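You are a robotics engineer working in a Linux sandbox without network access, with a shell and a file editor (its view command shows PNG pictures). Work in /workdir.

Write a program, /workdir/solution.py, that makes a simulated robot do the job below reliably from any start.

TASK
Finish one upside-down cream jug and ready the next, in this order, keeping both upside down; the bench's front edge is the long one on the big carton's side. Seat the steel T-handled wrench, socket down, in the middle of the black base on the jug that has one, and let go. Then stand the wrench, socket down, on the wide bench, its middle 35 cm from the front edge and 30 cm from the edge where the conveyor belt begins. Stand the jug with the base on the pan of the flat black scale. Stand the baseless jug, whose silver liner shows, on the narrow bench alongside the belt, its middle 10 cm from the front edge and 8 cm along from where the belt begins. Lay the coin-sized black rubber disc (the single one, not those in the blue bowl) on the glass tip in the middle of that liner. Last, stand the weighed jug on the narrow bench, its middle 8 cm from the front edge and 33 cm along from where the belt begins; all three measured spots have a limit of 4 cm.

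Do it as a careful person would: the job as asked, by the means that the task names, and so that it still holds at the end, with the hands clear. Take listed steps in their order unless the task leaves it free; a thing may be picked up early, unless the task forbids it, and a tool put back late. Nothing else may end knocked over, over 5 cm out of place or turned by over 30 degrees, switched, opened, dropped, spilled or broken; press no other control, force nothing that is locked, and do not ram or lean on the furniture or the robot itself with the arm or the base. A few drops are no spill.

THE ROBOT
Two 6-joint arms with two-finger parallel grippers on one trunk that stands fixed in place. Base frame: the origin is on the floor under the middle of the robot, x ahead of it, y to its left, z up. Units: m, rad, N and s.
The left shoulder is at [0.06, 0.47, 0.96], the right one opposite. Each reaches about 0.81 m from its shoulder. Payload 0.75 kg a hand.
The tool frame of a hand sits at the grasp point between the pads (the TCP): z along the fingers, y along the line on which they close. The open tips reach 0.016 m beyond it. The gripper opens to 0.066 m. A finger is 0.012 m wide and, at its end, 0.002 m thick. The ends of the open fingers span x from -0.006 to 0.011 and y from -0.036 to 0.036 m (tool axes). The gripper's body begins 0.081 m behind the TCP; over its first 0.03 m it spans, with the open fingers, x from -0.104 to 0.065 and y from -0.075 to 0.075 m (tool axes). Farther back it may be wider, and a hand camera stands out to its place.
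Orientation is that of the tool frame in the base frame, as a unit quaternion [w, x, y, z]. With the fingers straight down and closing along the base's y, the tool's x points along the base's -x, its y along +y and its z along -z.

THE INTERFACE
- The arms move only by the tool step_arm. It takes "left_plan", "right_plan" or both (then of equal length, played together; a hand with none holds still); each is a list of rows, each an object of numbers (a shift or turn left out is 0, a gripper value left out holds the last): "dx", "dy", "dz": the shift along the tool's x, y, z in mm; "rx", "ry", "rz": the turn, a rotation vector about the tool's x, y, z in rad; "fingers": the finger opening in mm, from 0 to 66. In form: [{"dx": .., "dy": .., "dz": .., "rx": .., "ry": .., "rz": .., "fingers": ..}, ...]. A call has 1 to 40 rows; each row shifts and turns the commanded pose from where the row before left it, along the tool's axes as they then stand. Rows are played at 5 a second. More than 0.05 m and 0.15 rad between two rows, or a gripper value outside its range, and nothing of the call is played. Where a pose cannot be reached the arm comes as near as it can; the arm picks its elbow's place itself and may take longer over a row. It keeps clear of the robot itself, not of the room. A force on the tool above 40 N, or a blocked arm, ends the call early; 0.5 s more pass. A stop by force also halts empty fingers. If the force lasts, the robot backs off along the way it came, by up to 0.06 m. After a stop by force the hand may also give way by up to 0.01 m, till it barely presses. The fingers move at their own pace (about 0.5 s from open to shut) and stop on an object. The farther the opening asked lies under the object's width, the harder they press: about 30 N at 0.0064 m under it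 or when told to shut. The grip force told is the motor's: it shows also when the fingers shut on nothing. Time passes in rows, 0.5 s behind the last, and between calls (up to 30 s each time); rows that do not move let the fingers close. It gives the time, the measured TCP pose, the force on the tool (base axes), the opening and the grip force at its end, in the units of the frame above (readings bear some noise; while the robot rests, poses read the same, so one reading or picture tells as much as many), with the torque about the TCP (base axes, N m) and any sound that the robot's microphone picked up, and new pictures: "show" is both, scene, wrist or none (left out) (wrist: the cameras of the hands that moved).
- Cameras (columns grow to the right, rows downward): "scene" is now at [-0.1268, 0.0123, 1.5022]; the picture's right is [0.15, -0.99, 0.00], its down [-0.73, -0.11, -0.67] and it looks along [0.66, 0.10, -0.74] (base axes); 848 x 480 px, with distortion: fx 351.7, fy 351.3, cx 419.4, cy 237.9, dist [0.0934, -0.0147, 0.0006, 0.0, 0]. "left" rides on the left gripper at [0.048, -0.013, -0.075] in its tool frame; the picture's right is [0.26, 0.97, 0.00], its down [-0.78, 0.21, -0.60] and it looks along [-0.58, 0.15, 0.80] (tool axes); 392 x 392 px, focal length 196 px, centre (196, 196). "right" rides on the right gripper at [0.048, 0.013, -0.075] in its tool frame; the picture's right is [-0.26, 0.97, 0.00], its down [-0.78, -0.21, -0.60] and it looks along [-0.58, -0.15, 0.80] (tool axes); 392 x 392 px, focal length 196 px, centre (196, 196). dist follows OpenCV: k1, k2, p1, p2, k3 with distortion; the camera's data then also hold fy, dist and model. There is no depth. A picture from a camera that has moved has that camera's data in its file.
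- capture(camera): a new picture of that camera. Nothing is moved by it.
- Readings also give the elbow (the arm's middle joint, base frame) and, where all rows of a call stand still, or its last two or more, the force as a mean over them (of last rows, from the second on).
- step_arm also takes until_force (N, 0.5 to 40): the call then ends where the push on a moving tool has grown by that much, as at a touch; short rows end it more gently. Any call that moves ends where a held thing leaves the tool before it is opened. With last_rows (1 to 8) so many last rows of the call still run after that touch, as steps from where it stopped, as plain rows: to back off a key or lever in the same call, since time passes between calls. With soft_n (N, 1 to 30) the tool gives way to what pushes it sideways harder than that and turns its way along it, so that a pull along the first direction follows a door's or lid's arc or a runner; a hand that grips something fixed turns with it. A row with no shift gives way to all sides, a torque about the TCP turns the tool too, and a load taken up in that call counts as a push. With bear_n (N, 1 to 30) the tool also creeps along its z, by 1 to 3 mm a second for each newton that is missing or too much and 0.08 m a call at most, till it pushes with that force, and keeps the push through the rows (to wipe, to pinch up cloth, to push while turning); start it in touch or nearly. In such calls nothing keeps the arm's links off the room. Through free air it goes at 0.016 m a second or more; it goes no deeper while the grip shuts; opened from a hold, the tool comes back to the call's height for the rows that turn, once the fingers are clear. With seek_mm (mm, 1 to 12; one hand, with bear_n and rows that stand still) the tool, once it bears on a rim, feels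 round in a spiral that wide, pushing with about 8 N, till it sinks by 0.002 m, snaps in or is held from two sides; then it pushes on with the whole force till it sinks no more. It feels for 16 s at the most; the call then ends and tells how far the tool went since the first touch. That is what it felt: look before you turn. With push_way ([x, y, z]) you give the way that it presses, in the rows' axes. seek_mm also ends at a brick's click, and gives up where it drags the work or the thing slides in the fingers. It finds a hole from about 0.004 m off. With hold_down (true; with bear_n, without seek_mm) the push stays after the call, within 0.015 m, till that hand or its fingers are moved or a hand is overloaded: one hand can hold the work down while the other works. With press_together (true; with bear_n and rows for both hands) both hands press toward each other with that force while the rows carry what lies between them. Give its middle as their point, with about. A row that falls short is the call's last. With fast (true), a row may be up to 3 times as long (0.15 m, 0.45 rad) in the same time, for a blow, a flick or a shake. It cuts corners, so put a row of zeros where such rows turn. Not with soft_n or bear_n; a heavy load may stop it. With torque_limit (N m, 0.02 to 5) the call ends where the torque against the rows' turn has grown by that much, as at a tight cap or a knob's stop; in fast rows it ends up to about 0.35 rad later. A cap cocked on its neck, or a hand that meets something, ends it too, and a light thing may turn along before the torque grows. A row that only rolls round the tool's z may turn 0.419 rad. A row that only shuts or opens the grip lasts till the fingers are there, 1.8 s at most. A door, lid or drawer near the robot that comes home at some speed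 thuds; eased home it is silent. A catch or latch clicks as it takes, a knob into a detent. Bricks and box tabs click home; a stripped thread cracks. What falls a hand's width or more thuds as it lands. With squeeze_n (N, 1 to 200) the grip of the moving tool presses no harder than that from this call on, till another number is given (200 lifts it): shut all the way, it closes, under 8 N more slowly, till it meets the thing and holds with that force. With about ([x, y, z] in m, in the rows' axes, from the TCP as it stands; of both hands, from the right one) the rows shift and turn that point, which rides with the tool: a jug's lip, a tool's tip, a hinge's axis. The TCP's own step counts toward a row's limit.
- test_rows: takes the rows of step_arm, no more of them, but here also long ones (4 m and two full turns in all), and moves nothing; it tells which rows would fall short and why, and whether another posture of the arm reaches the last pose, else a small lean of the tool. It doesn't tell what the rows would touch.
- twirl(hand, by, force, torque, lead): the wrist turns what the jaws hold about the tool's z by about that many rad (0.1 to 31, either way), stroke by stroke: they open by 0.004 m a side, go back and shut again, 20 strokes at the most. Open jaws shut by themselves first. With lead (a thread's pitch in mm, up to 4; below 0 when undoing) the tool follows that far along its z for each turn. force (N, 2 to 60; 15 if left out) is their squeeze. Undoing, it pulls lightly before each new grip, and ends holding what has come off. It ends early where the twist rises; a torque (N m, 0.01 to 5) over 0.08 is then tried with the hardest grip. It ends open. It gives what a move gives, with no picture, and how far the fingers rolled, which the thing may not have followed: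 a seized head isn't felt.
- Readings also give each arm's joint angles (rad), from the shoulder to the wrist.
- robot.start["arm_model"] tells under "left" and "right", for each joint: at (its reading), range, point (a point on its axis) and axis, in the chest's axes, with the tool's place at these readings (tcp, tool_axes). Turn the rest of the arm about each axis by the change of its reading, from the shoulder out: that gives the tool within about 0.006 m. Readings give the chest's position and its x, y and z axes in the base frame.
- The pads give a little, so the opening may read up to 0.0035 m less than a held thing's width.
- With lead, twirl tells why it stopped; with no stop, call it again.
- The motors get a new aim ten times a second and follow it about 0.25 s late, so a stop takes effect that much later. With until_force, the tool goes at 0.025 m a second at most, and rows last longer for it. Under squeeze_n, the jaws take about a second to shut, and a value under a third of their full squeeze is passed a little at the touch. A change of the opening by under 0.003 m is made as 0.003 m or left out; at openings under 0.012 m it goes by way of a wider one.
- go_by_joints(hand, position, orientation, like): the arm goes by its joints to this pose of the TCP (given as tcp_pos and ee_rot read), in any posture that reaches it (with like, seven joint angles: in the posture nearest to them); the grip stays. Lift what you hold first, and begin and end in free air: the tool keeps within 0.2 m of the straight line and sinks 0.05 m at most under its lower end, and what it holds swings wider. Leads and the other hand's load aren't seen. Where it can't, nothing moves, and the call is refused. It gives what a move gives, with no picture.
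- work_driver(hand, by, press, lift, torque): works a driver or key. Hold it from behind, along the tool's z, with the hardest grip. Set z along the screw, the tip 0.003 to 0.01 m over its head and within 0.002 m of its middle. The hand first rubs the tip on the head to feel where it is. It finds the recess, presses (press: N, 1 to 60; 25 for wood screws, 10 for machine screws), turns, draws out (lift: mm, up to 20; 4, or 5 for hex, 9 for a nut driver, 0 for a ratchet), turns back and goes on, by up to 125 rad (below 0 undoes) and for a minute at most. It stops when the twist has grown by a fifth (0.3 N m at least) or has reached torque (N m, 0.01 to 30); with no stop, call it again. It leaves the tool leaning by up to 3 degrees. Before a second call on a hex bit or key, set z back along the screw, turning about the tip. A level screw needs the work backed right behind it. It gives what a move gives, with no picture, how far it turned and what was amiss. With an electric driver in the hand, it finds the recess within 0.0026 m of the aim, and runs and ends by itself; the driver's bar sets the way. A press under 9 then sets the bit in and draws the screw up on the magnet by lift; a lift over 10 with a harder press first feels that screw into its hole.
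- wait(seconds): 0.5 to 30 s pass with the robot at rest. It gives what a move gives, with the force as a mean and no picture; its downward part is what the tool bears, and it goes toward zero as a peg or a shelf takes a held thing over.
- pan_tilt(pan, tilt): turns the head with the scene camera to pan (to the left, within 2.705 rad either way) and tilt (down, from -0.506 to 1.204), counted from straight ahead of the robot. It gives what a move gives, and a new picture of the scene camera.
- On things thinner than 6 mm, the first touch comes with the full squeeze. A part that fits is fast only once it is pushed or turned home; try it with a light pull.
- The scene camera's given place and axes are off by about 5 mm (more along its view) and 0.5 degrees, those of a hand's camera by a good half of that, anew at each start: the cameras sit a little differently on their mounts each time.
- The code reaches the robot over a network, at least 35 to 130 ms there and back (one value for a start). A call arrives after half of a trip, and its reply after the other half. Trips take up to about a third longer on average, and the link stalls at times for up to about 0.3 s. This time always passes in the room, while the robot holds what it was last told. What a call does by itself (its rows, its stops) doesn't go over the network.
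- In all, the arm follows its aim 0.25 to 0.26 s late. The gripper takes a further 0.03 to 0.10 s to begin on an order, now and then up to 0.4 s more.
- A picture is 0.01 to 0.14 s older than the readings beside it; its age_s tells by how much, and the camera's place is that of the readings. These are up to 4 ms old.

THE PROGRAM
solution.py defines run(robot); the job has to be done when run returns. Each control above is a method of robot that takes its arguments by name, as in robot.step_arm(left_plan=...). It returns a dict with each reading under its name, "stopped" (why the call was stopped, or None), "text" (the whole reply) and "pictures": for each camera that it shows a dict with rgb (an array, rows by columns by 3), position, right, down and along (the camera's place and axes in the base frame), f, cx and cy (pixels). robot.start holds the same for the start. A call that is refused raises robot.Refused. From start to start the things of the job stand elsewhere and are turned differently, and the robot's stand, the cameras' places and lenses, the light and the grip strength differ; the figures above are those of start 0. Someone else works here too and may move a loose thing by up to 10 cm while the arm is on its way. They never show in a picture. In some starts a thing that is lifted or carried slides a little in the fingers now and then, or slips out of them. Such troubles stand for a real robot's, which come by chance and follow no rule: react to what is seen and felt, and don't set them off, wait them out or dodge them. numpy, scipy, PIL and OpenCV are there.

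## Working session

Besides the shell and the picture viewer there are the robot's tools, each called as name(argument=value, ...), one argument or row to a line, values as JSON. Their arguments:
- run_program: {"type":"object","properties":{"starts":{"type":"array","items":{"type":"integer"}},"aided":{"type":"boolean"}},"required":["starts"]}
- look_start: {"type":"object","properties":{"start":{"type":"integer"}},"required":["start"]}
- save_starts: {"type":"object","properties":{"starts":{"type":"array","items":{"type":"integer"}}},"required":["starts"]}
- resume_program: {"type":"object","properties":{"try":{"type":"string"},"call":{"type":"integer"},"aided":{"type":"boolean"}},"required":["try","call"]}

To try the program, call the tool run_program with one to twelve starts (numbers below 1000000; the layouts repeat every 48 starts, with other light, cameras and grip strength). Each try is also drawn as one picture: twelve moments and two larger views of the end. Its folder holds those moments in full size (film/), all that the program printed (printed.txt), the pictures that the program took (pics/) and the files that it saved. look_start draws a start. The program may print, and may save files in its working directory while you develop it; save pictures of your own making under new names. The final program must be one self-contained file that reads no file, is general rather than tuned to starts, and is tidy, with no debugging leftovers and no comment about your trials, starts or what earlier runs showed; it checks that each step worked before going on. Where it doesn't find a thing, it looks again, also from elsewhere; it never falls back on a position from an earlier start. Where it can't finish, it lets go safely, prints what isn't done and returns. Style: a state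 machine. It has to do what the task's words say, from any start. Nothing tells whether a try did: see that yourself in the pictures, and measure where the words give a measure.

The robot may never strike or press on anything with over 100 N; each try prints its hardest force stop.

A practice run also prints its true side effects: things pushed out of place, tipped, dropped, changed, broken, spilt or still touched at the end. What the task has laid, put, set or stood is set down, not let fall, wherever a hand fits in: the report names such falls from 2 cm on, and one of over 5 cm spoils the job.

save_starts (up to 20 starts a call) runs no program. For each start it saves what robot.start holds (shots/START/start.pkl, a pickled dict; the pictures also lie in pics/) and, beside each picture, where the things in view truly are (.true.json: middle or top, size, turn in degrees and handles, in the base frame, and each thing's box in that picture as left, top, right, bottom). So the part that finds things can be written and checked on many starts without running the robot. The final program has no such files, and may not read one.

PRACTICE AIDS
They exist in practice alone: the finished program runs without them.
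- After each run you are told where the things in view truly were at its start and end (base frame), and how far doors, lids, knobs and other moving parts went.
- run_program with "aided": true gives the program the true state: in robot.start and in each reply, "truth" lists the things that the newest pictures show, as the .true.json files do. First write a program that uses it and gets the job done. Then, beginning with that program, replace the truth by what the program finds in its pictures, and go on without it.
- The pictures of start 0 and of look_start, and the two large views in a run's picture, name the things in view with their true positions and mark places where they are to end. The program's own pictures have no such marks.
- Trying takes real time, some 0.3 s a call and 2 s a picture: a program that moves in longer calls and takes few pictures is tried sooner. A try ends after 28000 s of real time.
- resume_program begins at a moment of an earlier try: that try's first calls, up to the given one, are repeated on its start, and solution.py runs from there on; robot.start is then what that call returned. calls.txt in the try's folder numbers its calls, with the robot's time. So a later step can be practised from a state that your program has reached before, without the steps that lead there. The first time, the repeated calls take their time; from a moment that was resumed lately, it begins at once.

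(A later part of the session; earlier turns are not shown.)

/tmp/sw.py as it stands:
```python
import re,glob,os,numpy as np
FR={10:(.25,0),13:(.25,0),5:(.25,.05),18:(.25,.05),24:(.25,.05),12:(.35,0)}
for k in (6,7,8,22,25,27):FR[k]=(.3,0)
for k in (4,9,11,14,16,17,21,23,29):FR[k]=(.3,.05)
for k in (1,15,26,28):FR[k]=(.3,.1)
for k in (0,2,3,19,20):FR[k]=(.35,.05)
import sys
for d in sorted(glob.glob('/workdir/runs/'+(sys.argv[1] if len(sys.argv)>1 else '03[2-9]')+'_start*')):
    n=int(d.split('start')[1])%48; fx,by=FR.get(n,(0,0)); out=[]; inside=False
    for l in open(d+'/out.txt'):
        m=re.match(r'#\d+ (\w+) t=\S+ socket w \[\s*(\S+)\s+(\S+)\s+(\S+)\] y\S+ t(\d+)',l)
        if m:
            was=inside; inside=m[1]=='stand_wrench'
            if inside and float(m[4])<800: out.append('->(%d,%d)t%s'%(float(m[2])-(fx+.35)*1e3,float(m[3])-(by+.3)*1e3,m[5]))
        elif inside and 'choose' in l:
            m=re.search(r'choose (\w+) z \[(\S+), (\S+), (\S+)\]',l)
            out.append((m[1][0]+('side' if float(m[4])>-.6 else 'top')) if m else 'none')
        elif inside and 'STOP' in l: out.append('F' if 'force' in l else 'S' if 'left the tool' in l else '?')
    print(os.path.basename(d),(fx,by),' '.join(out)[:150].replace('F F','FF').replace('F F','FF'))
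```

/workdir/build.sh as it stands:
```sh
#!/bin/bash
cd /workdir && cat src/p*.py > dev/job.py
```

```bash
cd /workdir && ./build.sh && cat solution.py | head -20 && wc -l dev/job.py && ls runs | tail -15
```

```text
import sys, os, time, traceback
sys.path.insert(0,'/workdir/dev')
import importlib, job, rec, draw
import numpy as np, cv2
from job import *
def instrument(R):
    np.set_printoptions(linewidth=200,suppress=True,precision=1)
    os.makedirs('ov',exist_ok=True)
    NAMES={'BasedJug':'based vacuum jug','BaselessJug':'baseless vacuum jug','WrenchedJug':'based vacuum jug','Wrench':'socket wrench','Disc':'rubber tip guard'}
    depth=[0]; cnt=[0]; STATE=[""]
    def log(tag,view,shape,seen,near):
        n=type(shape).__name__; hand=view.rgb.shape[1]<500
        print(f'  #{R.n} {tag} {"H" if hand else "S"} {n}', 'NONE near' if not seen else f'{seen.share:.2f}/{seen.count}',(seen.pose if seen else near).p*1000,'' if not seen else f'yaw {np.degrees(seen.pose.yaw()):.1f} tilt {np.degrees(seen.pose.tilt()[:2])} d {(seen.pose.put(shape.top*UP)-near.put(shape.top*UP))*1000}')
        if hand and n!='Fingers':
            R.note('see',n=R.n,how=tag,shape=n,cam=tuple(view.pose),free=np.packbits(view.free),near=tuple(near),seen=seen and (tuple(seen.pose),seen.share,seen.count),state=STATE[0])
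        if n!='Bench' or not seen:
            cnt[0]+=1; cv2.imwrite(f'ov/{R.n:03d}_{cnt[0]:03d}_{n}.jpg',draw.overlay(view,[(shape,seen.pose if seen else near)],2))
    f0,fit0=job.find,job.fit
    def find(view,shape,near,*a,**k):
        depth[0]+=1; s=f0(view,shape,near,*a,**k); depth[0]-=1; log('find',view,shape,s,near); return s
2068 dev/job.py
039_start67
039_start68
039_start74
040_start106
040_start108
040_start48
040_start50
040_start51
040_start53
040_start55
040_start56
040_start57
040_start61
040_start63
040_start70
```

run_program(
  starts=[50,55,61,56,108,57,53,63],
  aided=true,
)

```text
start 50: the program ran to its end; ended at 178 s after 97 calls; force stops 0; side effects: none; picture: runs/041_start50/film.png
truly, at the start (base frame, m): socket wrench middle [0.438, -0.288, 0.756], turned -136.0 degrees; jug base middle [0.428, -0.122, 0.96], turned 78.0 degrees; end bench top [0.78, 0.8, 0.72], turned -90.0 degrees; based vacuum jug middle [0.433, -0.098, 0.841], turned 78.0 degrees; baseless vacuum jug middle [0.56, 0.133, 0.841], turned -1.0 degrees; rubber tip guard middle [0.43, -0.21, 0.724], turned -90.0 degrees; glass tip of the liner top [0.535, 0.134, 0.943], turned -121.0 degrees; jug lid middle [0.429, -0.119, 0.729], turned to 0.0 degrees (shut 0.0, open 70.0)
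truly, at the end (base frame, m): socket wrench middle [0.816, 0.342, 0.756], turned -83.0 degrees; jug base middle [0.428, -0.122, 0.96], turned 78.0 degrees; end bench top [0.78, 0.8, 0.72], turned -90.0 degrees; based vacuum jug middle [0.433, -0.098, 0.841], turned 78.0 degrees; baseless vacuum jug middle [0.56, 0.133, 0.841], turned -1.0 degrees; rubber tip guard middle [0.43, -0.21, 0.724], turned -90.0 degrees; glass tip of the liner top [0.535, 0.134, 0.943], turned -121.0 degrees; jug base middle [0.509, -0.45, 0.896], turned -52.0 degrees; jug base middle [0.511, -0.45, 0.878], turned 80.0 degrees; jug base middle [0.51, -0.45, 0.86], turned -171.0 degrees; jug base middle [0.509, -0.45, 0.842], turned 35.0 degrees; jug base middle [0.511, -0.45, 0.824], turned 156.0 degrees; jug base middle [0.426, -0.572, 0.77], turned 108.0 degrees; jug base middle [0.51, -0.45, 0.806], turned 62.0 degrees; jug base middle [0.426, -0.572, 0.752], turned 62.0 degrees; jug base middle [0.51, -0.45, 0.788], turned -36.0 degrees
truly, parts that move: jug lid turns from 0 (shut) to 70 (open) degrees: 0 at the start, 0 to 0 on the way, 0 at the end; kitchen scale tare button slides from 0 (shut) to 2 (open) mm: -0 at the start, -0 to -0 on the way, -0 at the end; mains switch turns from 0 (shut) to 90 (open) degrees: 90 at the start, 90 to 90 on the way, 90 at the end; start button slides from 0 (shut) to 4 (open) mm: -0 at the start, -0 to -0 on the way, -0 at the end; stop button slides from 0 (shut) to 4 (open) mm: -0 at the start, -0 to -0 on the way, -0 at the end
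here it has to go.
Trouble while standing the wrench on the wide bench: no hand can take the wrench where it has to go.
Trouble while standing the wrench on the wide bench: no hand can take the wrench where it has to go.
Trouble while standing the wrench on the wide bench: no hand can take the wrench where it has to go.
Trouble while standing the wrench on the wide bench: no hand can take the wrench where it has to go.
Not done: standing the wrench on the wide bench; standing the jug with the base on the scale; standing the baseless jug on the narrow bench; laying the disc on the glass tip; standing the weighed jug on the narrow bench; making sure that all still stands.
calls 96 clock 178.1

start 55: the program ran to its end; ended at 408 s after 222 calls; force stops 0; side effects: none; picture: runs/041_start55/film.png
truly, at the start (base frame, m): socket wrench middle [0.388, -0.338, 0.756], turned -136.0 degrees; jug base middle [0.378, -0.172, 0.96], turned 78.0 degrees; end bench top [0.73, 0.75, 0.72], turned -90.0 degrees; based vacuum jug middle [0.383, -0.148, 0.841], turned 78.0 degrees; baseless vacuum jug middle [0.445, 0.074, 0.841], turned 180.0 degrees; rubber tip guard middle [0.38, -0.26, 0.724], turned -90.0 degrees; glass tip of the liner top [0.47, 0.074, 0.943], turned 60.0 degrees; jug base middle [0.459, -0.5, 0.896], turned -52.0 degrees; jug base middle [0.46, -0.5, 0.878], turned 80.0 degrees; jug lid middle [0.379, -0.169, 0.729], turned to 0.0 degrees (shut 0.0, open 70.0)
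truly, at the end (base frame, m): socket wrench middle [0.651, 0.305, 0.756], turned -73.0 degrees; jug base middle [0.371, -0.334, 0.96], turned 72.0 degrees; end bench top [0.73, 0.75, 0.72], turned -90.0 degrees; based vacuum jug middle [0.379, -0.311, 0.841], turned 72.0 degrees; kitchen scale pan top [0.55, -0.232, 0.738], turned 0.0 degrees; baseless vacuum jug middle [0.377, -0.082, 0.841], turned -168.0 degrees; rubber tip guard middle [0.402, -0.077, 0.948], turned -114.0 degrees; glass tip of the liner top [0.402, -0.077, 0.943], turned 72.0 degrees; jug base middle [0.459, -0.5, 0.896], turned -52.0 degrees; jug base middle [0.46, -0.5, 0.878], turned 80.0 degrees; jug base middle [0.46, -0.5, 0.86], turned -171.0 degrees; jug base middle [0.459, -0.5, 0.842], turned 35.0 degrees; jug base middle [0.461, -0.5, 0.824], turned 156.0 degrees; jug base middle [0.46, -0.5, 0.806], turned 62.0 degrees; jug base middle [0.376, -0.622, 0.77], turned 108.0 degrees; jug base middle [0.46, -0.5, 0.788], turned -36.0 degrees
truly, parts that move: jug lid turns from 0 (shut) to 70 (open) degrees: 0 at the start, 0 to 0 on the way, 0 at the end; kitchen scale tare button slides from 0 (shut) to 2 (open) mm: -0 at the start, -0 to -0 on the way, -0 at the end; jug lid turns from 0 (shut) to 70 (open) degrees: 0 at the start, 0 to 0 on the way, 0 at the end; jug lid turns from 0 (shut) to 70 (open) degrees: 0 at the start, 0 to 0 on the way, 0 at the end; jug lid turns from 0 (shut) to 70 (open) degrees: 0 at the start, 0 to 0 on the way, 0 at the end; start button slides from 0 (shut) to 4 (open) mm: -0 at the start, -0 to -0 on the way, -0 at the end; stop button slides from 0 (shut) to 4 (open) mm: -0 at the start, -0 to -0 on the way, -0 at the end; mains switch turns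 from 0 (shut) to 90 (open) degrees: 90 at the start, 90 to 90 on the way, 90 at the end
The job is done.
calls 221 clock 408.0

start 61: the program ran to its end; ended at 482 s after 272 calls; force stops 0; side effects: none; picture: runs/041_start61/film.png
truly, at the start (base frame, m): socket wrench middle [0.338, -0.338, 0.756], turned -136.0 degrees; jug base middle [0.328, -0.172, 0.96], turned 78.0 degrees; end bench top [0.68, 0.75, 0.72], turned -90.0 degrees; based vacuum jug middle [0.333, -0.148, 0.841], turned 78.0 degrees; kitchen scale pan top [0.5, -0.232, 0.738], turned 0.0 degrees; baseless vacuum jug middle [0.384, 0.075, 0.841], turned 178.0 degrees; rubber tip guard middle [0.33, -0.26, 0.724], turned -90.0 degrees; glass tip of the liner top [0.409, 0.074, 0.943], turned 58.0 degrees; jug base middle [0.409, -0.5, 0.896], turned -52.0 degrees; jug base middle [0.41, -0.5, 0.878], turned 80.0 degrees; jug base middle [0.41, -0.5, 0.86], turned -171.0 degrees; jug base middle [0.409, -0.5, 0.842], turned 35.0 degrees; jug base middle [0.411, -0.5, 0.824], turned 156.0 degrees; jug base middle [0.41, -0.5, 0.806], turned 62.0 degrees; jug base middle [0.41, -0.5, 0.788], turned -36.0 degrees; jug base middle [0.409, -0.5, 0.77], turned 9.0 degrees
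truly, at the end (base frame, m): socket wrench middle [0.597, 0.285, 0.756], turned -88.0 degrees; jug base middle [0.334, -0.346, 0.96], turned 77.0 degrees; end bench top [0.68, 0.75, 0.72], turned -90.0 degrees; based vacuum jug middle [0.339, -0.322, 0.841], turned 77.0 degrees; kitchen scale pan top [0.5, -0.232, 0.738], turned 0.0 degrees; baseless vacuum jug middle [0.342, -0.09, 0.841], turned -154.0 degrees; rubber tip guard middle [0.365, -0.08, 0.948], turned -27.0 degrees; glass tip of the liner top [0.365, -0.079, 0.943], turned 86.0 degrees; jug base middle [0.409, -0.5, 0.896], turned -52.0 degrees; jug base middle [0.41, -0.5, 0.878], turned 80.0 degrees; jug base middle [0.41, -0.5, 0.86], turned -171.0 degrees; jug base middle [0.409, -0.5, 0.842], turned 35.0 degrees; jug base middle [0.411, -0.5, 0.824], turned 156.0 degrees; jug base middle [0.41, -0.5, 0.806], turned 62.0 degrees; jug base middle [0.41, -0.5, 0.788], turned -36.0 degrees; jug base middle [0.326, -0.622, 0.77], turned 108.0 degrees
truly, parts that move: jug lid turns from 0 (shut) to 70 (open) degrees: 0 at the start, 0 to 0 on the way, 0 at the end; kitchen scale tare button slides from 0 (shut) to 2 (open) mm: -0 at the start, -0 to -0 on the way, -0 at the end; jug lid turns from 0 (shut) to 70 (open) degrees: 0 at the start, 0 to 0 on the way, 0 at the end; jug lid turns from 0 (shut) to 70 (open) degrees: 0 at the start, 0 to 0 on the way, 0 at the end; mains switch turns from 0 (shut) to 90 (open) degrees: 90 at the start, 90 to 90 on the way, 90 at the end; start button slides from 0 (shut) to 4 (open) mm: -0 at the start, -0 to -0 on the way, -0 at the end; stop button slides from 0 (shut) to 4 (open) mm: -0 at the start, -0 to -0 on the way, -0 at the end; jug lid turns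 from 0 (shut) to 70 (open) degrees: 0 at the start, 0 to 0 on the way, 0 at the end
Trouble while standing the jug with the base on the scale: the right arm was stopped: stopped in row 1 (right hand): the held thing left the tool; the commanded pose is now the measured one.
The job is done.
calls 271 clock 482.3

start 56: the program ran to its end; ended at 468 s after 254 calls; force stops 0; side effects: none; picture: runs/041_start56/film.png
truly, at the start (base frame, m): socket wrench middle [0.388, -0.338, 0.756], turned -136.0 degrees; jug base middle [0.378, -0.172, 0.96], turned 78.0 degrees; end bench top [0.73, 0.75, 0.72], turned -90.0 degrees; based vacuum jug middle [0.383, -0.148, 0.841], turned 78.0 degrees; kitchen scale pan top [0.55, -0.232, 0.738], turned 0.0 degrees; baseless vacuum jug middle [0.425, 0.087, 0.841], turned -168.0 degrees; rubber tip guard middle [0.38, -0.26, 0.724], turned -90.0 degrees; glass tip of the liner top [0.449, 0.092, 0.943], turned 72.0 degrees; jug base middle [0.459, -0.5, 0.896], turned -52.0 degrees; jug base middle [0.461, -0.5, 0.878], turned 80.0 degrees; jug base middle [0.461, -0.5, 0.86], turned -171.0 degrees; jug base middle [0.46, -0.5, 0.842], turned 35.0 degrees; jug base middle [0.461, -0.5, 0.824], turned 156.0 degrees; jug base middle [0.46, -0.5, 0.806], turned 62.0 degrees; jug lid middle [0.379, -0.169, 0.729], turned to 0.0 degrees (shut 0.0, open 70.0); jug base middle [0.4, 0.28, 0.734], turned -90.0 degrees
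truly, at the end (base frame, m): socket wrench middle [0.654, 0.305, 0.756], turned -75.0 degrees; jug base middle [0.376, -0.335, 0.96], turned 77.0 degrees; end bench top [0.73, 0.75, 0.72], turned -90.0 degrees; based vacuum jug middle [0.382, -0.311, 0.841], turned 77.0 degrees; kitchen scale pan top [0.55, -0.232, 0.738], turned 0.0 degrees; baseless vacuum jug middle [0.372, -0.085, 0.841], turned -167.0 degrees; rubber tip guard middle [0.396, -0.078, 0.948], turned -114.0 degrees; glass tip of the liner top [0.396, -0.079, 0.943], turned 73.0 degrees; jug base middle [0.459, -0.5, 0.896], turned -52.0 degrees; jug base middle [0.461, -0.5, 0.878], turned 80.0 degrees; jug base middle [0.461, -0.5, 0.86], turned -171.0 degrees; jug base middle [0.46, -0.5, 0.842], turned 35.0 degrees; jug base middle [0.461, -0.5, 0.824], turned 156.0 degrees; jug base middle [0.46, -0.5, 0.806], turned 62.0 degrees; jug base middle [0.376, -0.621, 0.77], turned 108.0 degrees; jug base middle [0.46, -0.5, 0.788], turned -36.0 degrees
truly, parts that move: jug lid turns from 0 (shut) to 70 (open) degrees: 0 at the start, 0 to 0 on the way, 0 at the end; kitchen scale tare button slides from 0 (shut) to 2 (open) mm: -0 at the start, -0 to -0 on the way, -0 at the end; jug lid turns from 0 (shut) to 70 (open) degrees: 0 at the start, 0 to 0 on the way, 0 at the end; jug lid turns from 0 (shut) to 70 (open) degrees: 0 at the start, 0 to 0 on the way, 0 at the end; mains switch turns from 0 (shut) to 90 (open) degrees: 90 at the start, 90 to 90 on the way, 90 at the end; start button slides from 0 (shut) to 4 (open) mm: -0 at the start, -0 to -0 on the way, -0 at the end; stop button slides from 0 (shut) to 4 (open) mm: -0 at the start, -0 to -0 on the way, -0 at the end; speed dial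 turns from -110 (shut) to 110 (open) degrees: 0 at the start, 0 to 0 on the way, 0 at the end
The job is done.
calls 253 clock 468.4

start 108: the program ran to its end; ended at 422 s after 233 calls; force stops 1, the hardest at 40 N; side effects: none; picture: runs/041_start108/film.png
truly, at the start (base frame, m): socket wrench middle [0.438, -0.338, 0.756], turned -136.0 degrees; jug base middle [0.428, -0.172, 0.96], turned 78.0 degrees; end bench top [0.78, 0.75, 0.72], turned -90.0 degrees; based vacuum jug middle [0.433, -0.148, 0.841], turned 78.0 degrees; baseless vacuum jug middle [0.492, 0.097, 0.841], turned -4.0 degrees; rubber tip guard middle [0.43, -0.26, 0.724], turned -90.0 degrees; glass tip of the liner top [0.467, 0.099, 0.943], turned -124.0 degrees; jug base middle [0.509, -0.5, 0.896], turned -52.0 degrees; jug base middle [0.51, -0.5, 0.878], turned 80.0 degrees; jug base middle [0.51, -0.5, 0.86], turned -171.0 degrees; jug base middle [0.509, -0.5, 0.842], turned 35.0 degrees; jug lid middle [0.429, -0.169, 0.729], turned to 0.0 degrees (shut 0.0, open 70.0); jug base middle [0.511, -0.5, 0.824], turned 156.0 degrees; jug base middle [0.45, 0.28, 0.734], turned -90.0 degrees; jug base middle [0.51, -0.5, 0.806], turned 62.0 degrees
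truly, at the end (base frame, m): socket wrench middle [0.705, 0.294, 0.756], turned -76.0 degrees; jug base middle [0.419, -0.337, 0.96], turned 60.0 degrees; end bench top [0.78, 0.75, 0.72], turned -90.0 degrees; based vacuum jug middle [0.432, -0.315, 0.841], turned 60.0 degrees; kitchen scale pan top [0.6, -0.232, 0.738], turned 0.0 degrees; baseless vacuum jug middle [0.455, -0.08, 0.841], turned -1.0 degrees; rubber tip guard middle [0.43, -0.08, 0.948], turned -88.0 degrees; glass tip of the liner top [0.43, -0.08, 0.943], turned -121.0 degrees; jug base middle [0.509, -0.5, 0.896], turned -52.0 degrees; jug base middle [0.51, -0.5, 0.878], turned 80.0 degrees; jug base middle [0.51, -0.5, 0.86], turned -171.0 degrees; jug base middle [0.509, -0.5, 0.842], turned 35.0 degrees; jug base middle [0.511, -0.5, 0.824], turned 156.0 degrees; jug base middle [0.51, -0.5, 0.806], turned 62.0 degrees; jug base middle [0.426, -0.622, 0.77], turned 108.0 degrees; jug base middle [0.51, -0.5, 0.788], turned -36.0 degrees
truly, parts that move: jug lid turns from 0 (shut) to 70 (open) degrees: 0 at the start, 0 to 0 on the way, 0 at the end; kitchen scale tare button slides from 0 (shut) to 2 (open) mm: -0 at the start, -0 to -0 on the way, -0 at the end; jug lid turns from 0 (shut) to 70 (open) degrees: 0 at the start, 0 to 0 on the way, 0 at the end; jug lid turns from 0 (shut) to 70 (open) degrees: 0 at the start, 0 to 0 on the way, 0 at the end; mains switch turns from 0 (shut) to 90 (open) degrees: 90 at the start, 90 to 90 on the way, 90 at the end; speed dial turns from -110 (shut) to 110 (open) degrees: 0 at the start, 0 to 0 on the way, 0 at the end; emergency stop knob slides from 0 (shut) to 8 (open) mm: 0 at the start, 0 to 0 on the way, 0 at the end; start button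 slides from 0 (shut) to 4 (open) mm: -0 at the start, -0 to -0 on the way, -0 at the end
The job is done.
calls 233 clock 421.7

start 57: the program ran to its end; ended at 522 s after 312 calls; force stops 0; side effects: none; picture: runs/041_start57/film.png
truly, at the start (base frame, m): socket wrench middle [0.388, -0.288, 0.756], turned -136.0 degrees; jug base middle [0.378, -0.122, 0.96], turned 78.0 degrees; based vacuum jug middle [0.383, -0.098, 0.841], turned 78.0 degrees; baseless vacuum jug middle [0.499, 0.135, 0.841], turned -14.0 degrees; rubber tip guard middle [0.38, -0.21, 0.724], turned -90.0 degrees; glass tip of the liner top [0.475, 0.141, 0.943], turned -134.0 degrees; jug base middle [0.459, -0.45, 0.896], turned -52.0 degrees; jug base middle [0.461, -0.45, 0.878], turned 80.0 degrees; jug base middle [0.46, -0.45, 0.86], turned -171.0 degrees; jug base middle [0.459, -0.45, 0.842], turned 35.0 degrees; jug lid middle [0.379, -0.119, 0.729], turned to 0.0 degrees (shut 0.0, open 70.0); jug base middle [0.461, -0.45, 0.824], turned 156.0 degrees; jug base middle [0.46, -0.45, 0.806], turned 62.0 degrees
truly, at the end (base frame, m): socket wrench middle [0.646, 0.368, 0.756], turned -55.0 degrees; jug base middle [0.378, -0.29, 0.96], turned 33.0 degrees; end bench top [0.73, 0.8, 0.72], turned -90.0 degrees; based vacuum jug middle [0.399, -0.277, 0.841], turned 33.0 degrees; kitchen scale pan top [0.55, -0.182, 0.738], turned 0.0 degrees; baseless vacuum jug middle [0.408, -0.033, 0.841], turned -47.0 degrees; rubber tip guard middle [0.391, -0.016, 0.948], turned -141.0 degrees; glass tip of the liner top [0.391, -0.015, 0.943], turned -167.0 degrees; jug base middle [0.459, -0.45, 0.896], turned -52.0 degrees; jug base middle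 [0.461, -0.45, 0.878], turned 80.0 degrees; jug base middle [0.46, -0.45, 0.86], turned -171.0 degrees; jug base middle [0.459, -0.45, 0.842], turned 35.0 degrees; jug base middle [0.461, -0.45, 0.824], turned 156.0 degrees; jug base middle [0.376, -0.572, 0.77], turned 108.0 degrees; jug base middle [0.46, -0.45, 0.806], turned 62.0 degrees; jug base middle [0.46, -0.45, 0.788], turned -36.0 degrees
truly, parts that move: jug lid turns from 0 (shut) to 70 (open) degrees: 0 at the start, 0 to 0 on the way, 0 at the end; kitchen scale tare button slides from 0 (shut) to 2 (open) mm: -0 at the start, -0 to -0 on the way, -0 at the end; mains switch turns from 0 (shut) to 90 (open) degrees: 90 at the start, 90 to 90 on the way, 90 at the end; speed dial turns from -110 (shut) to 110 (open) degrees: 0 at the start, 0 to 0 on the way, 0 at the end; jug lid turns from 0 (shut) to 70 (open) degrees: 0 at the start, 0 to 0 on the way, 0 at the end; jug lid turns from 0 (shut) to 70 (open) degrees: 0 at the start, 0 to 0 on the way, 0 at the end; jug lid turns from 0 (shut) to 70 (open) degrees: 0 at the start, 0 to 0 on the way, 0 at the end; jug lid turns from 0 (shut) to 70 (open) degrees: 0 at the start, 0 to 0 on the way, 0 at the end
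Trouble while laying the disc on the glass tip: the disc is not where it was.
Trouble while standing the weighed jug on the narrow bench: the right arm was stopped: stopped in row 5 (right hand): the held thing left the tool; the commanded pose is now the measured one.
The job is done.
calls 311 clock 521.8

start 53: the program ran to its end; ended at 494 s after 289 calls; force stops 0; side effects: none; picture: runs/041_start53/film.png
truly, at the start (base frame, m): socket wrench middle [0.338, -0.288, 0.756], turned -136.0 degrees; jug base middle [0.328, -0.122, 0.96], turned 78.0 degrees; based vacuum jug middle [0.333, -0.098, 0.841], turned 78.0 degrees; kitchen scale pan top [0.5, -0.182, 0.738], turned 0.0 degrees; baseless vacuum jug middle [0.411, 0.114, 0.841], turned 178.0 degrees; rubber tip guard middle [0.33, -0.21, 0.724], turned -90.0 degrees; glass tip of the liner top [0.436, 0.113, 0.943], turned 58.0 degrees; jug base middle [0.409, -0.45, 0.896], turned -52.0 degrees; jug base middle [0.411, -0.45, 0.878], turned 80.0 degrees; jug base middle [0.411, -0.45, 0.86], turned -171.0 degrees; jug lid middle [0.329, -0.119, 0.729], turned to 0.0 degrees (shut 0.0, open 70.0); jug base middle [0.41, -0.45, 0.842], turned 35.0 degrees; jug lid middle [0.433, 0.113, 0.729], turned to 0.0 degrees (shut 0.0, open 70.0); jug base middle [0.411, -0.45, 0.824], turned 156.0 degrees
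truly, at the end (base frame, m): socket wrench middle [0.625, 0.333, 0.756], turned -79.0 degrees; jug base middle [0.329, -0.29, 0.96], turned 67.0 degrees; end bench top [0.68, 0.8, 0.72], turned -90.0 degrees; based vacuum jug middle [0.339, -0.267, 0.841], turned 67.0 degrees; kitchen scale pan top [0.5, -0.182, 0.738], turned 0.0 degrees; baseless vacuum jug middle [0.34, -0.036, 0.841], turned -179.0 degrees; rubber tip guard middle [0.365, -0.035, 0.948], turned -64.0 degrees; glass tip of the liner top [0.365, -0.036, 0.943], turned 61.0 degrees; jug base middle [0.409, -0.45, 0.896], turned -52.0 degrees; jug base middle [0.411, -0.45, 0.878], turned 80.0 degrees; jug base middle [0.411, -0.45, 0.86], turned -171.0 degrees; jug base middle [0.41, -0.45, 0.842], turned 35.0 degrees; jug base middle [0.411, -0.45, 0.824], turned 156.0 degrees; jug base middle [0.41, -0.45, 0.806], turned 62.0 degrees; jug base middle [0.326, -0.571, 0.77], turned 108.0 degrees; jug base middle [0.41, -0.45, 0.788], turned -36.0 degrees
truly, parts that move: jug lid turns from 0 (shut) to 70 (open) degrees: 0 at the start, 0 to 0 on the way, 0 at the end; jug lid turns from 0 (shut) to 70 (open) degrees: 0 at the start, 0 to 0 on the way, 0 at the end; jug lid turns from 0 (shut) to 70 (open) degrees: 0 at the start, 0 to 0 on the way, 0 at the end; kitchen scale tare button slides from 0 (shut) to 2 (open) mm: -0 at the start, -0 to -0 on the way, -0 at the end; mains switch turns from 0 (shut) to 90 (open) degrees: 90 at the start, 90 to 90 on the way, 90 at the end; start button slides from 0 (shut) to 4 (open) mm: -0 at the start, -0 to -0 on the way, -0 at the end
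The job is done.
calls 289 clock 494.0

start 63: the program ran to its end; ended at 460 s after 261 calls; force stops 0; side effects: none; picture: runs/041_start63/film.png
truly, at the start (base frame, m): socket wrench middle [0.388, -0.238, 0.756], turned -136.0 degrees; jug base middle [0.378, -0.072, 0.96], turned 78.0 degrees; based vacuum jug middle [0.383, -0.048, 0.841], turned 78.0 degrees; baseless vacuum jug middle [0.479, 0.183, 0.841], turned -11.0 degrees; rubber tip guard middle [0.38, -0.16, 0.724], turned -90.0 degrees; glass tip of the liner top [0.455, 0.188, 0.943], turned -131.0 degrees; jug base middle [0.459, -0.4, 0.896], turned -52.0 degrees; jug lid middle [0.379, -0.069, 0.729], turned to 0.0 degrees (shut 0.0, open 70.0); jug base middle [0.461, -0.4, 0.878], turned 80.0 degrees; jug base middle [0.461, -0.4, 0.86], turned -171.0 degrees; jug base middle [0.46, -0.4, 0.842], turned 35.0 degrees
truly, at the end (base frame, m): socket wrench middle [0.647, 0.395, 0.756], turned -139.0 degrees; jug base middle [0.377, -0.244, 0.96], turned 76.0 degrees; end bench top [0.73, 0.85, 0.72], turned -90.0 degrees; based vacuum jug middle [0.383, -0.22, 0.841], turned 76.0 degrees; kitchen scale pan top [0.55, -0.132, 0.738], turned 0.0 degrees; baseless vacuum jug middle [0.418, 0.016, 0.841], turned -2.0 degrees; rubber tip guard middle [0.392, 0.016, 0.948], turned -107.0 degrees; glass tip of the liner top [0.393, 0.017, 0.943], turned -122.0 degrees; jug base middle [0.459, -0.4, 0.896], turned -52.0 degrees; jug base middle [0.461, -0.4, 0.878], turned 80.0 degrees; jug base middle [0.461, -0.4, 0.86], turned -171.0 degrees; jug base middle [0.46, -0.4, 0.842], turned 35.0 degrees; jug base middle [0.376, -0.521, 0.77], turned 108.0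 degrees; jug base middle [0.461, -0.4, 0.824], turned 156.0 degrees; jug base middle [0.384, -0.82, 0.914], turned 148.0 degrees; jug base middle [0.384, -0.82, 0.896], turned 165.0 degrees
truly, parts that move: jug lid turns from 0 (shut) to 70 (open) degrees: 0 at the start, 0 to 0 on the way, 0 at the end; kitchen scale tare button slides from 0 (shut) to 2 (open) mm: -0 at the start, -0 to -0 on the way, -0 at the end; mains switch turns from 0 (shut) to 90 (open) degrees: 90 at the start, 90 to 90 on the way, 90 at the end; speed dial turns from -110 (shut) to 110 (open) degrees: 0 at the start, 0 to 0 on the way, 0 at the end; emergency stop knob slides from 0 (shut) to 8 (open) mm: 0 at the start, 0 to 0 on the way, 0 at the end
The job is done.
calls 260 clock 460.0
```

```bash
cd /workdir && grep -v ' S \|check_load\|held H\|by_joints' runs/041_start50/out.txt | cut -c1-190 | tail -70; ./py /tmp/sw.py '041*'
```

```text
  #77 STOP stretch 0.545 the left arm was stopped: stopped in row 22 (left hand): the held thing left the tool; the commanded pose is now the measured one
Trouble while standing the wrench on the wide bench: the left arm was stopped: stopped in row 22 (left hand): the held thing left the tool; the commanded pose is now the measured one.
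#77 let_go t=148.8 
#80 stand_wrench t=153.7 based va [433. -98. 841.] y78 t0 z0.72; baseless [560. 133. 841.] y-1 t0 z0.72; rubber t [ 430. -210.  724.] y-90 t0 z0.72
  #84-84 choose None cpu 0.0
  #84-84 choose None cpu 0.0
Trouble while standing the wrench on the wide bench: no hand can take the wrench where it has to go.
#84 let_go t=161.2 
#84 stand_wrench t=161.2 based va [433. -98. 841.] y78 t0 z0.72; baseless [560. 133. 841.] y-1 t0 z0.72; rubber t [ 430. -210.  724.] y-90 t0 z0.72
  #85-85 choose None cpu 0.0
  #85-85 choose None cpu 0.0
Trouble while standing the wrench on the wide bench: no hand can take the wrench where it has to go.
#85 let_go t=163.2 
#85 stand_wrench t=163.2 based va [433. -98. 841.] y78 t0 z0.72; baseless [560. 133. 841.] y-1 t0 z0.72; rubber t [ 430. -210.  724.] y-90 t0 z0.72
  #86-86 choose None cpu 0.0
  #86-86 choose None cpu 0.0
Trouble while standing the wrench on the wide bench: no hand can take the wrench where it has to go.
#86 let_go t=164.5 
#86 stand_wrench t=164.5 based va [433. -98. 841.] y78 t0 z0.72; baseless [560. 133. 841.] y-1 t0 z0.72; rubber t [ 430. -210.  724.] y-90 t0 z0.72
  #87-87 choose None cpu 0.0
  #87-87 choose None cpu 0.0
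Trouble while standing the wrench on the wide bench: no hand can take the wrench where it has to go.
#87 let_go t=165.8 
#87 stand_wrench t=165.8 based va [433. -98. 841.] y78 t0 z0.72; baseless [560. 133. 841.] y-1 t0 z0.72; rubber t [ 430. -210.  724.] y-90 t0 z0.72
  #88-88 choose None cpu 0.0
  #88-88 choose None cpu 0.0
Trouble while standing the wrench on the wide bench: no hand can take the wrench where it has to go.
#88 let_go t=167.2 
#88 stand_wrench t=167.2 based va [433. -98. 841.] y78 t0 z0.72; baseless [560. 133. 841.] y-1 t0 z0.72; rubber t [ 430. -210.  724.] y-90 t0 z0.72
  #89-89 choose None cpu 0.0
  #89-89 choose None cpu 0.0
Trouble while standing the wrench on the wide bench: no hand can take the wrench where it has to go.
#89 let_go t=168.5 
#89 stand_wrench t=168.5 based va [433. -98. 841.] y78 t0 z0.72; baseless [560. 133. 841.] y-1 t0 z0.72; rubber t [ 430. -210.  724.] y-90 t0 z0.72
  #90-90 choose None cpu 0.0
  #90-90 choose None cpu 0.0
Trouble while standing the wrench on the wide bench: no hand can take the wrench where it has to go.
#90 let_go t=169.8 
#90 stand_wrench t=169.8 based va [433. -98. 841.] y78 t0 z0.72; baseless [560. 133. 841.] y-1 t0 z0.72; rubber t [ 430. -210.  724.] y-90 t0 z0.72
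  #91-91 choose None cpu 0.0
  #91-91 choose None cpu 0.0
Trouble while standing the wrench on the wide bench: no hand can take the wrench where it has to go.
#91 let_go t=171.2 
#91 stand_wrench t=171.2 based va [433. -98. 841.] y78 t0 z0.72; baseless [560. 133. 841.] y-1 t0 z0.72; rubber t [ 430. -210.  724.] y-90 t0 z0.72
  #92-92 choose None cpu 0.0
  #92-92 choose None cpu 0.0
Trouble while standing the wrench on the wide bench: no hand can take the wrench where it has to go.
#92 let_go t=172.6 
#92 stand_wrench t=172.6 based va [433. -98. 841.] y78 t0 z0.72; baseless [560. 133. 841.] y-1 t0 z0.72; rubber t [ 430. -210.  724.] y-90 t0 z0.72
  #93-93 choose None cpu 0.0
  #93-93 choose None cpu 0.0
Trouble while standing the wrench on the wide bench: no hand can take the wrench where it has to go.
#93 let_go t=173.9 
#93 stand_wrench t=173.9 based va [433. -98. 841.] y78 t0 z0.72; baseless [560. 133. 841.] y-1 t0 z0.72; rubber t [ 430. -210.  724.] y-90 t0 z0.72
  #94-94 choose None cpu 0.0
  #94-94 choose None cpu 0.0
Trouble while standing the wrench on the wide bench: no hand can take the wrench where it has to go.
#94 let_go t=175.3 
#94 stand_wrench t=175.3 based va [433. -98. 841.] y78 t0 z0.72; baseless [560. 133. 841.] y-1 t0 z0.72; rubber t [ 430. -210.  724.] y-90 t0 z0.72
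  #95-95 choose None cpu 0.0
  #95-95 choose None cpu 0.0
Trouble while standing the wrench on the wide bench: no hand can take the wrench where it has to go.
#95 let_go t=176.7 
#95 stand_wrench t=176.7 based va [433. -98. 841.] y78 t0 z0.72; baseless [560. 133. 841.] y-1 t0 z0.72; rubber t [ 430. -210.  724.] y-90 t0 z0.72
  #96-96 choose None cpu 0.0
  #96-96 choose None cpu 0.0
Trouble while standing the wrench on the wide bench: no hand can take the wrench where it has to go.
#96 let_go t=178.1 
Not done: standing the wrench on the wide bench; standing the jug with the base on the scale; standing the baseless jug on the narrow bench; laying the disc on the glass tip; standing the we
calls 96 clock 178.1
041_start108 (0.35, 0) lside F ->(5,-6)t0
041_start50 (0.35, 0.05) lside ? S none none none none none none none none none none none none none none none none none none none none none none none none none none
041_start53 (0.25, 0.05) lside ->(25,-17)t0
041_start55 (0.3, 0) lside ? ->(1,5)t0
041_start56 (0.3, 0) lside ? ->(4,5)t0
041_start57 (0.3, 0.05) lside ? ->(-3,18)t0
041_start61 (0.25, 0) lside ? ->(-3,-15)t0
041_start63 (0.3, 0.1) lside ? ->(-2,-5)t0
```

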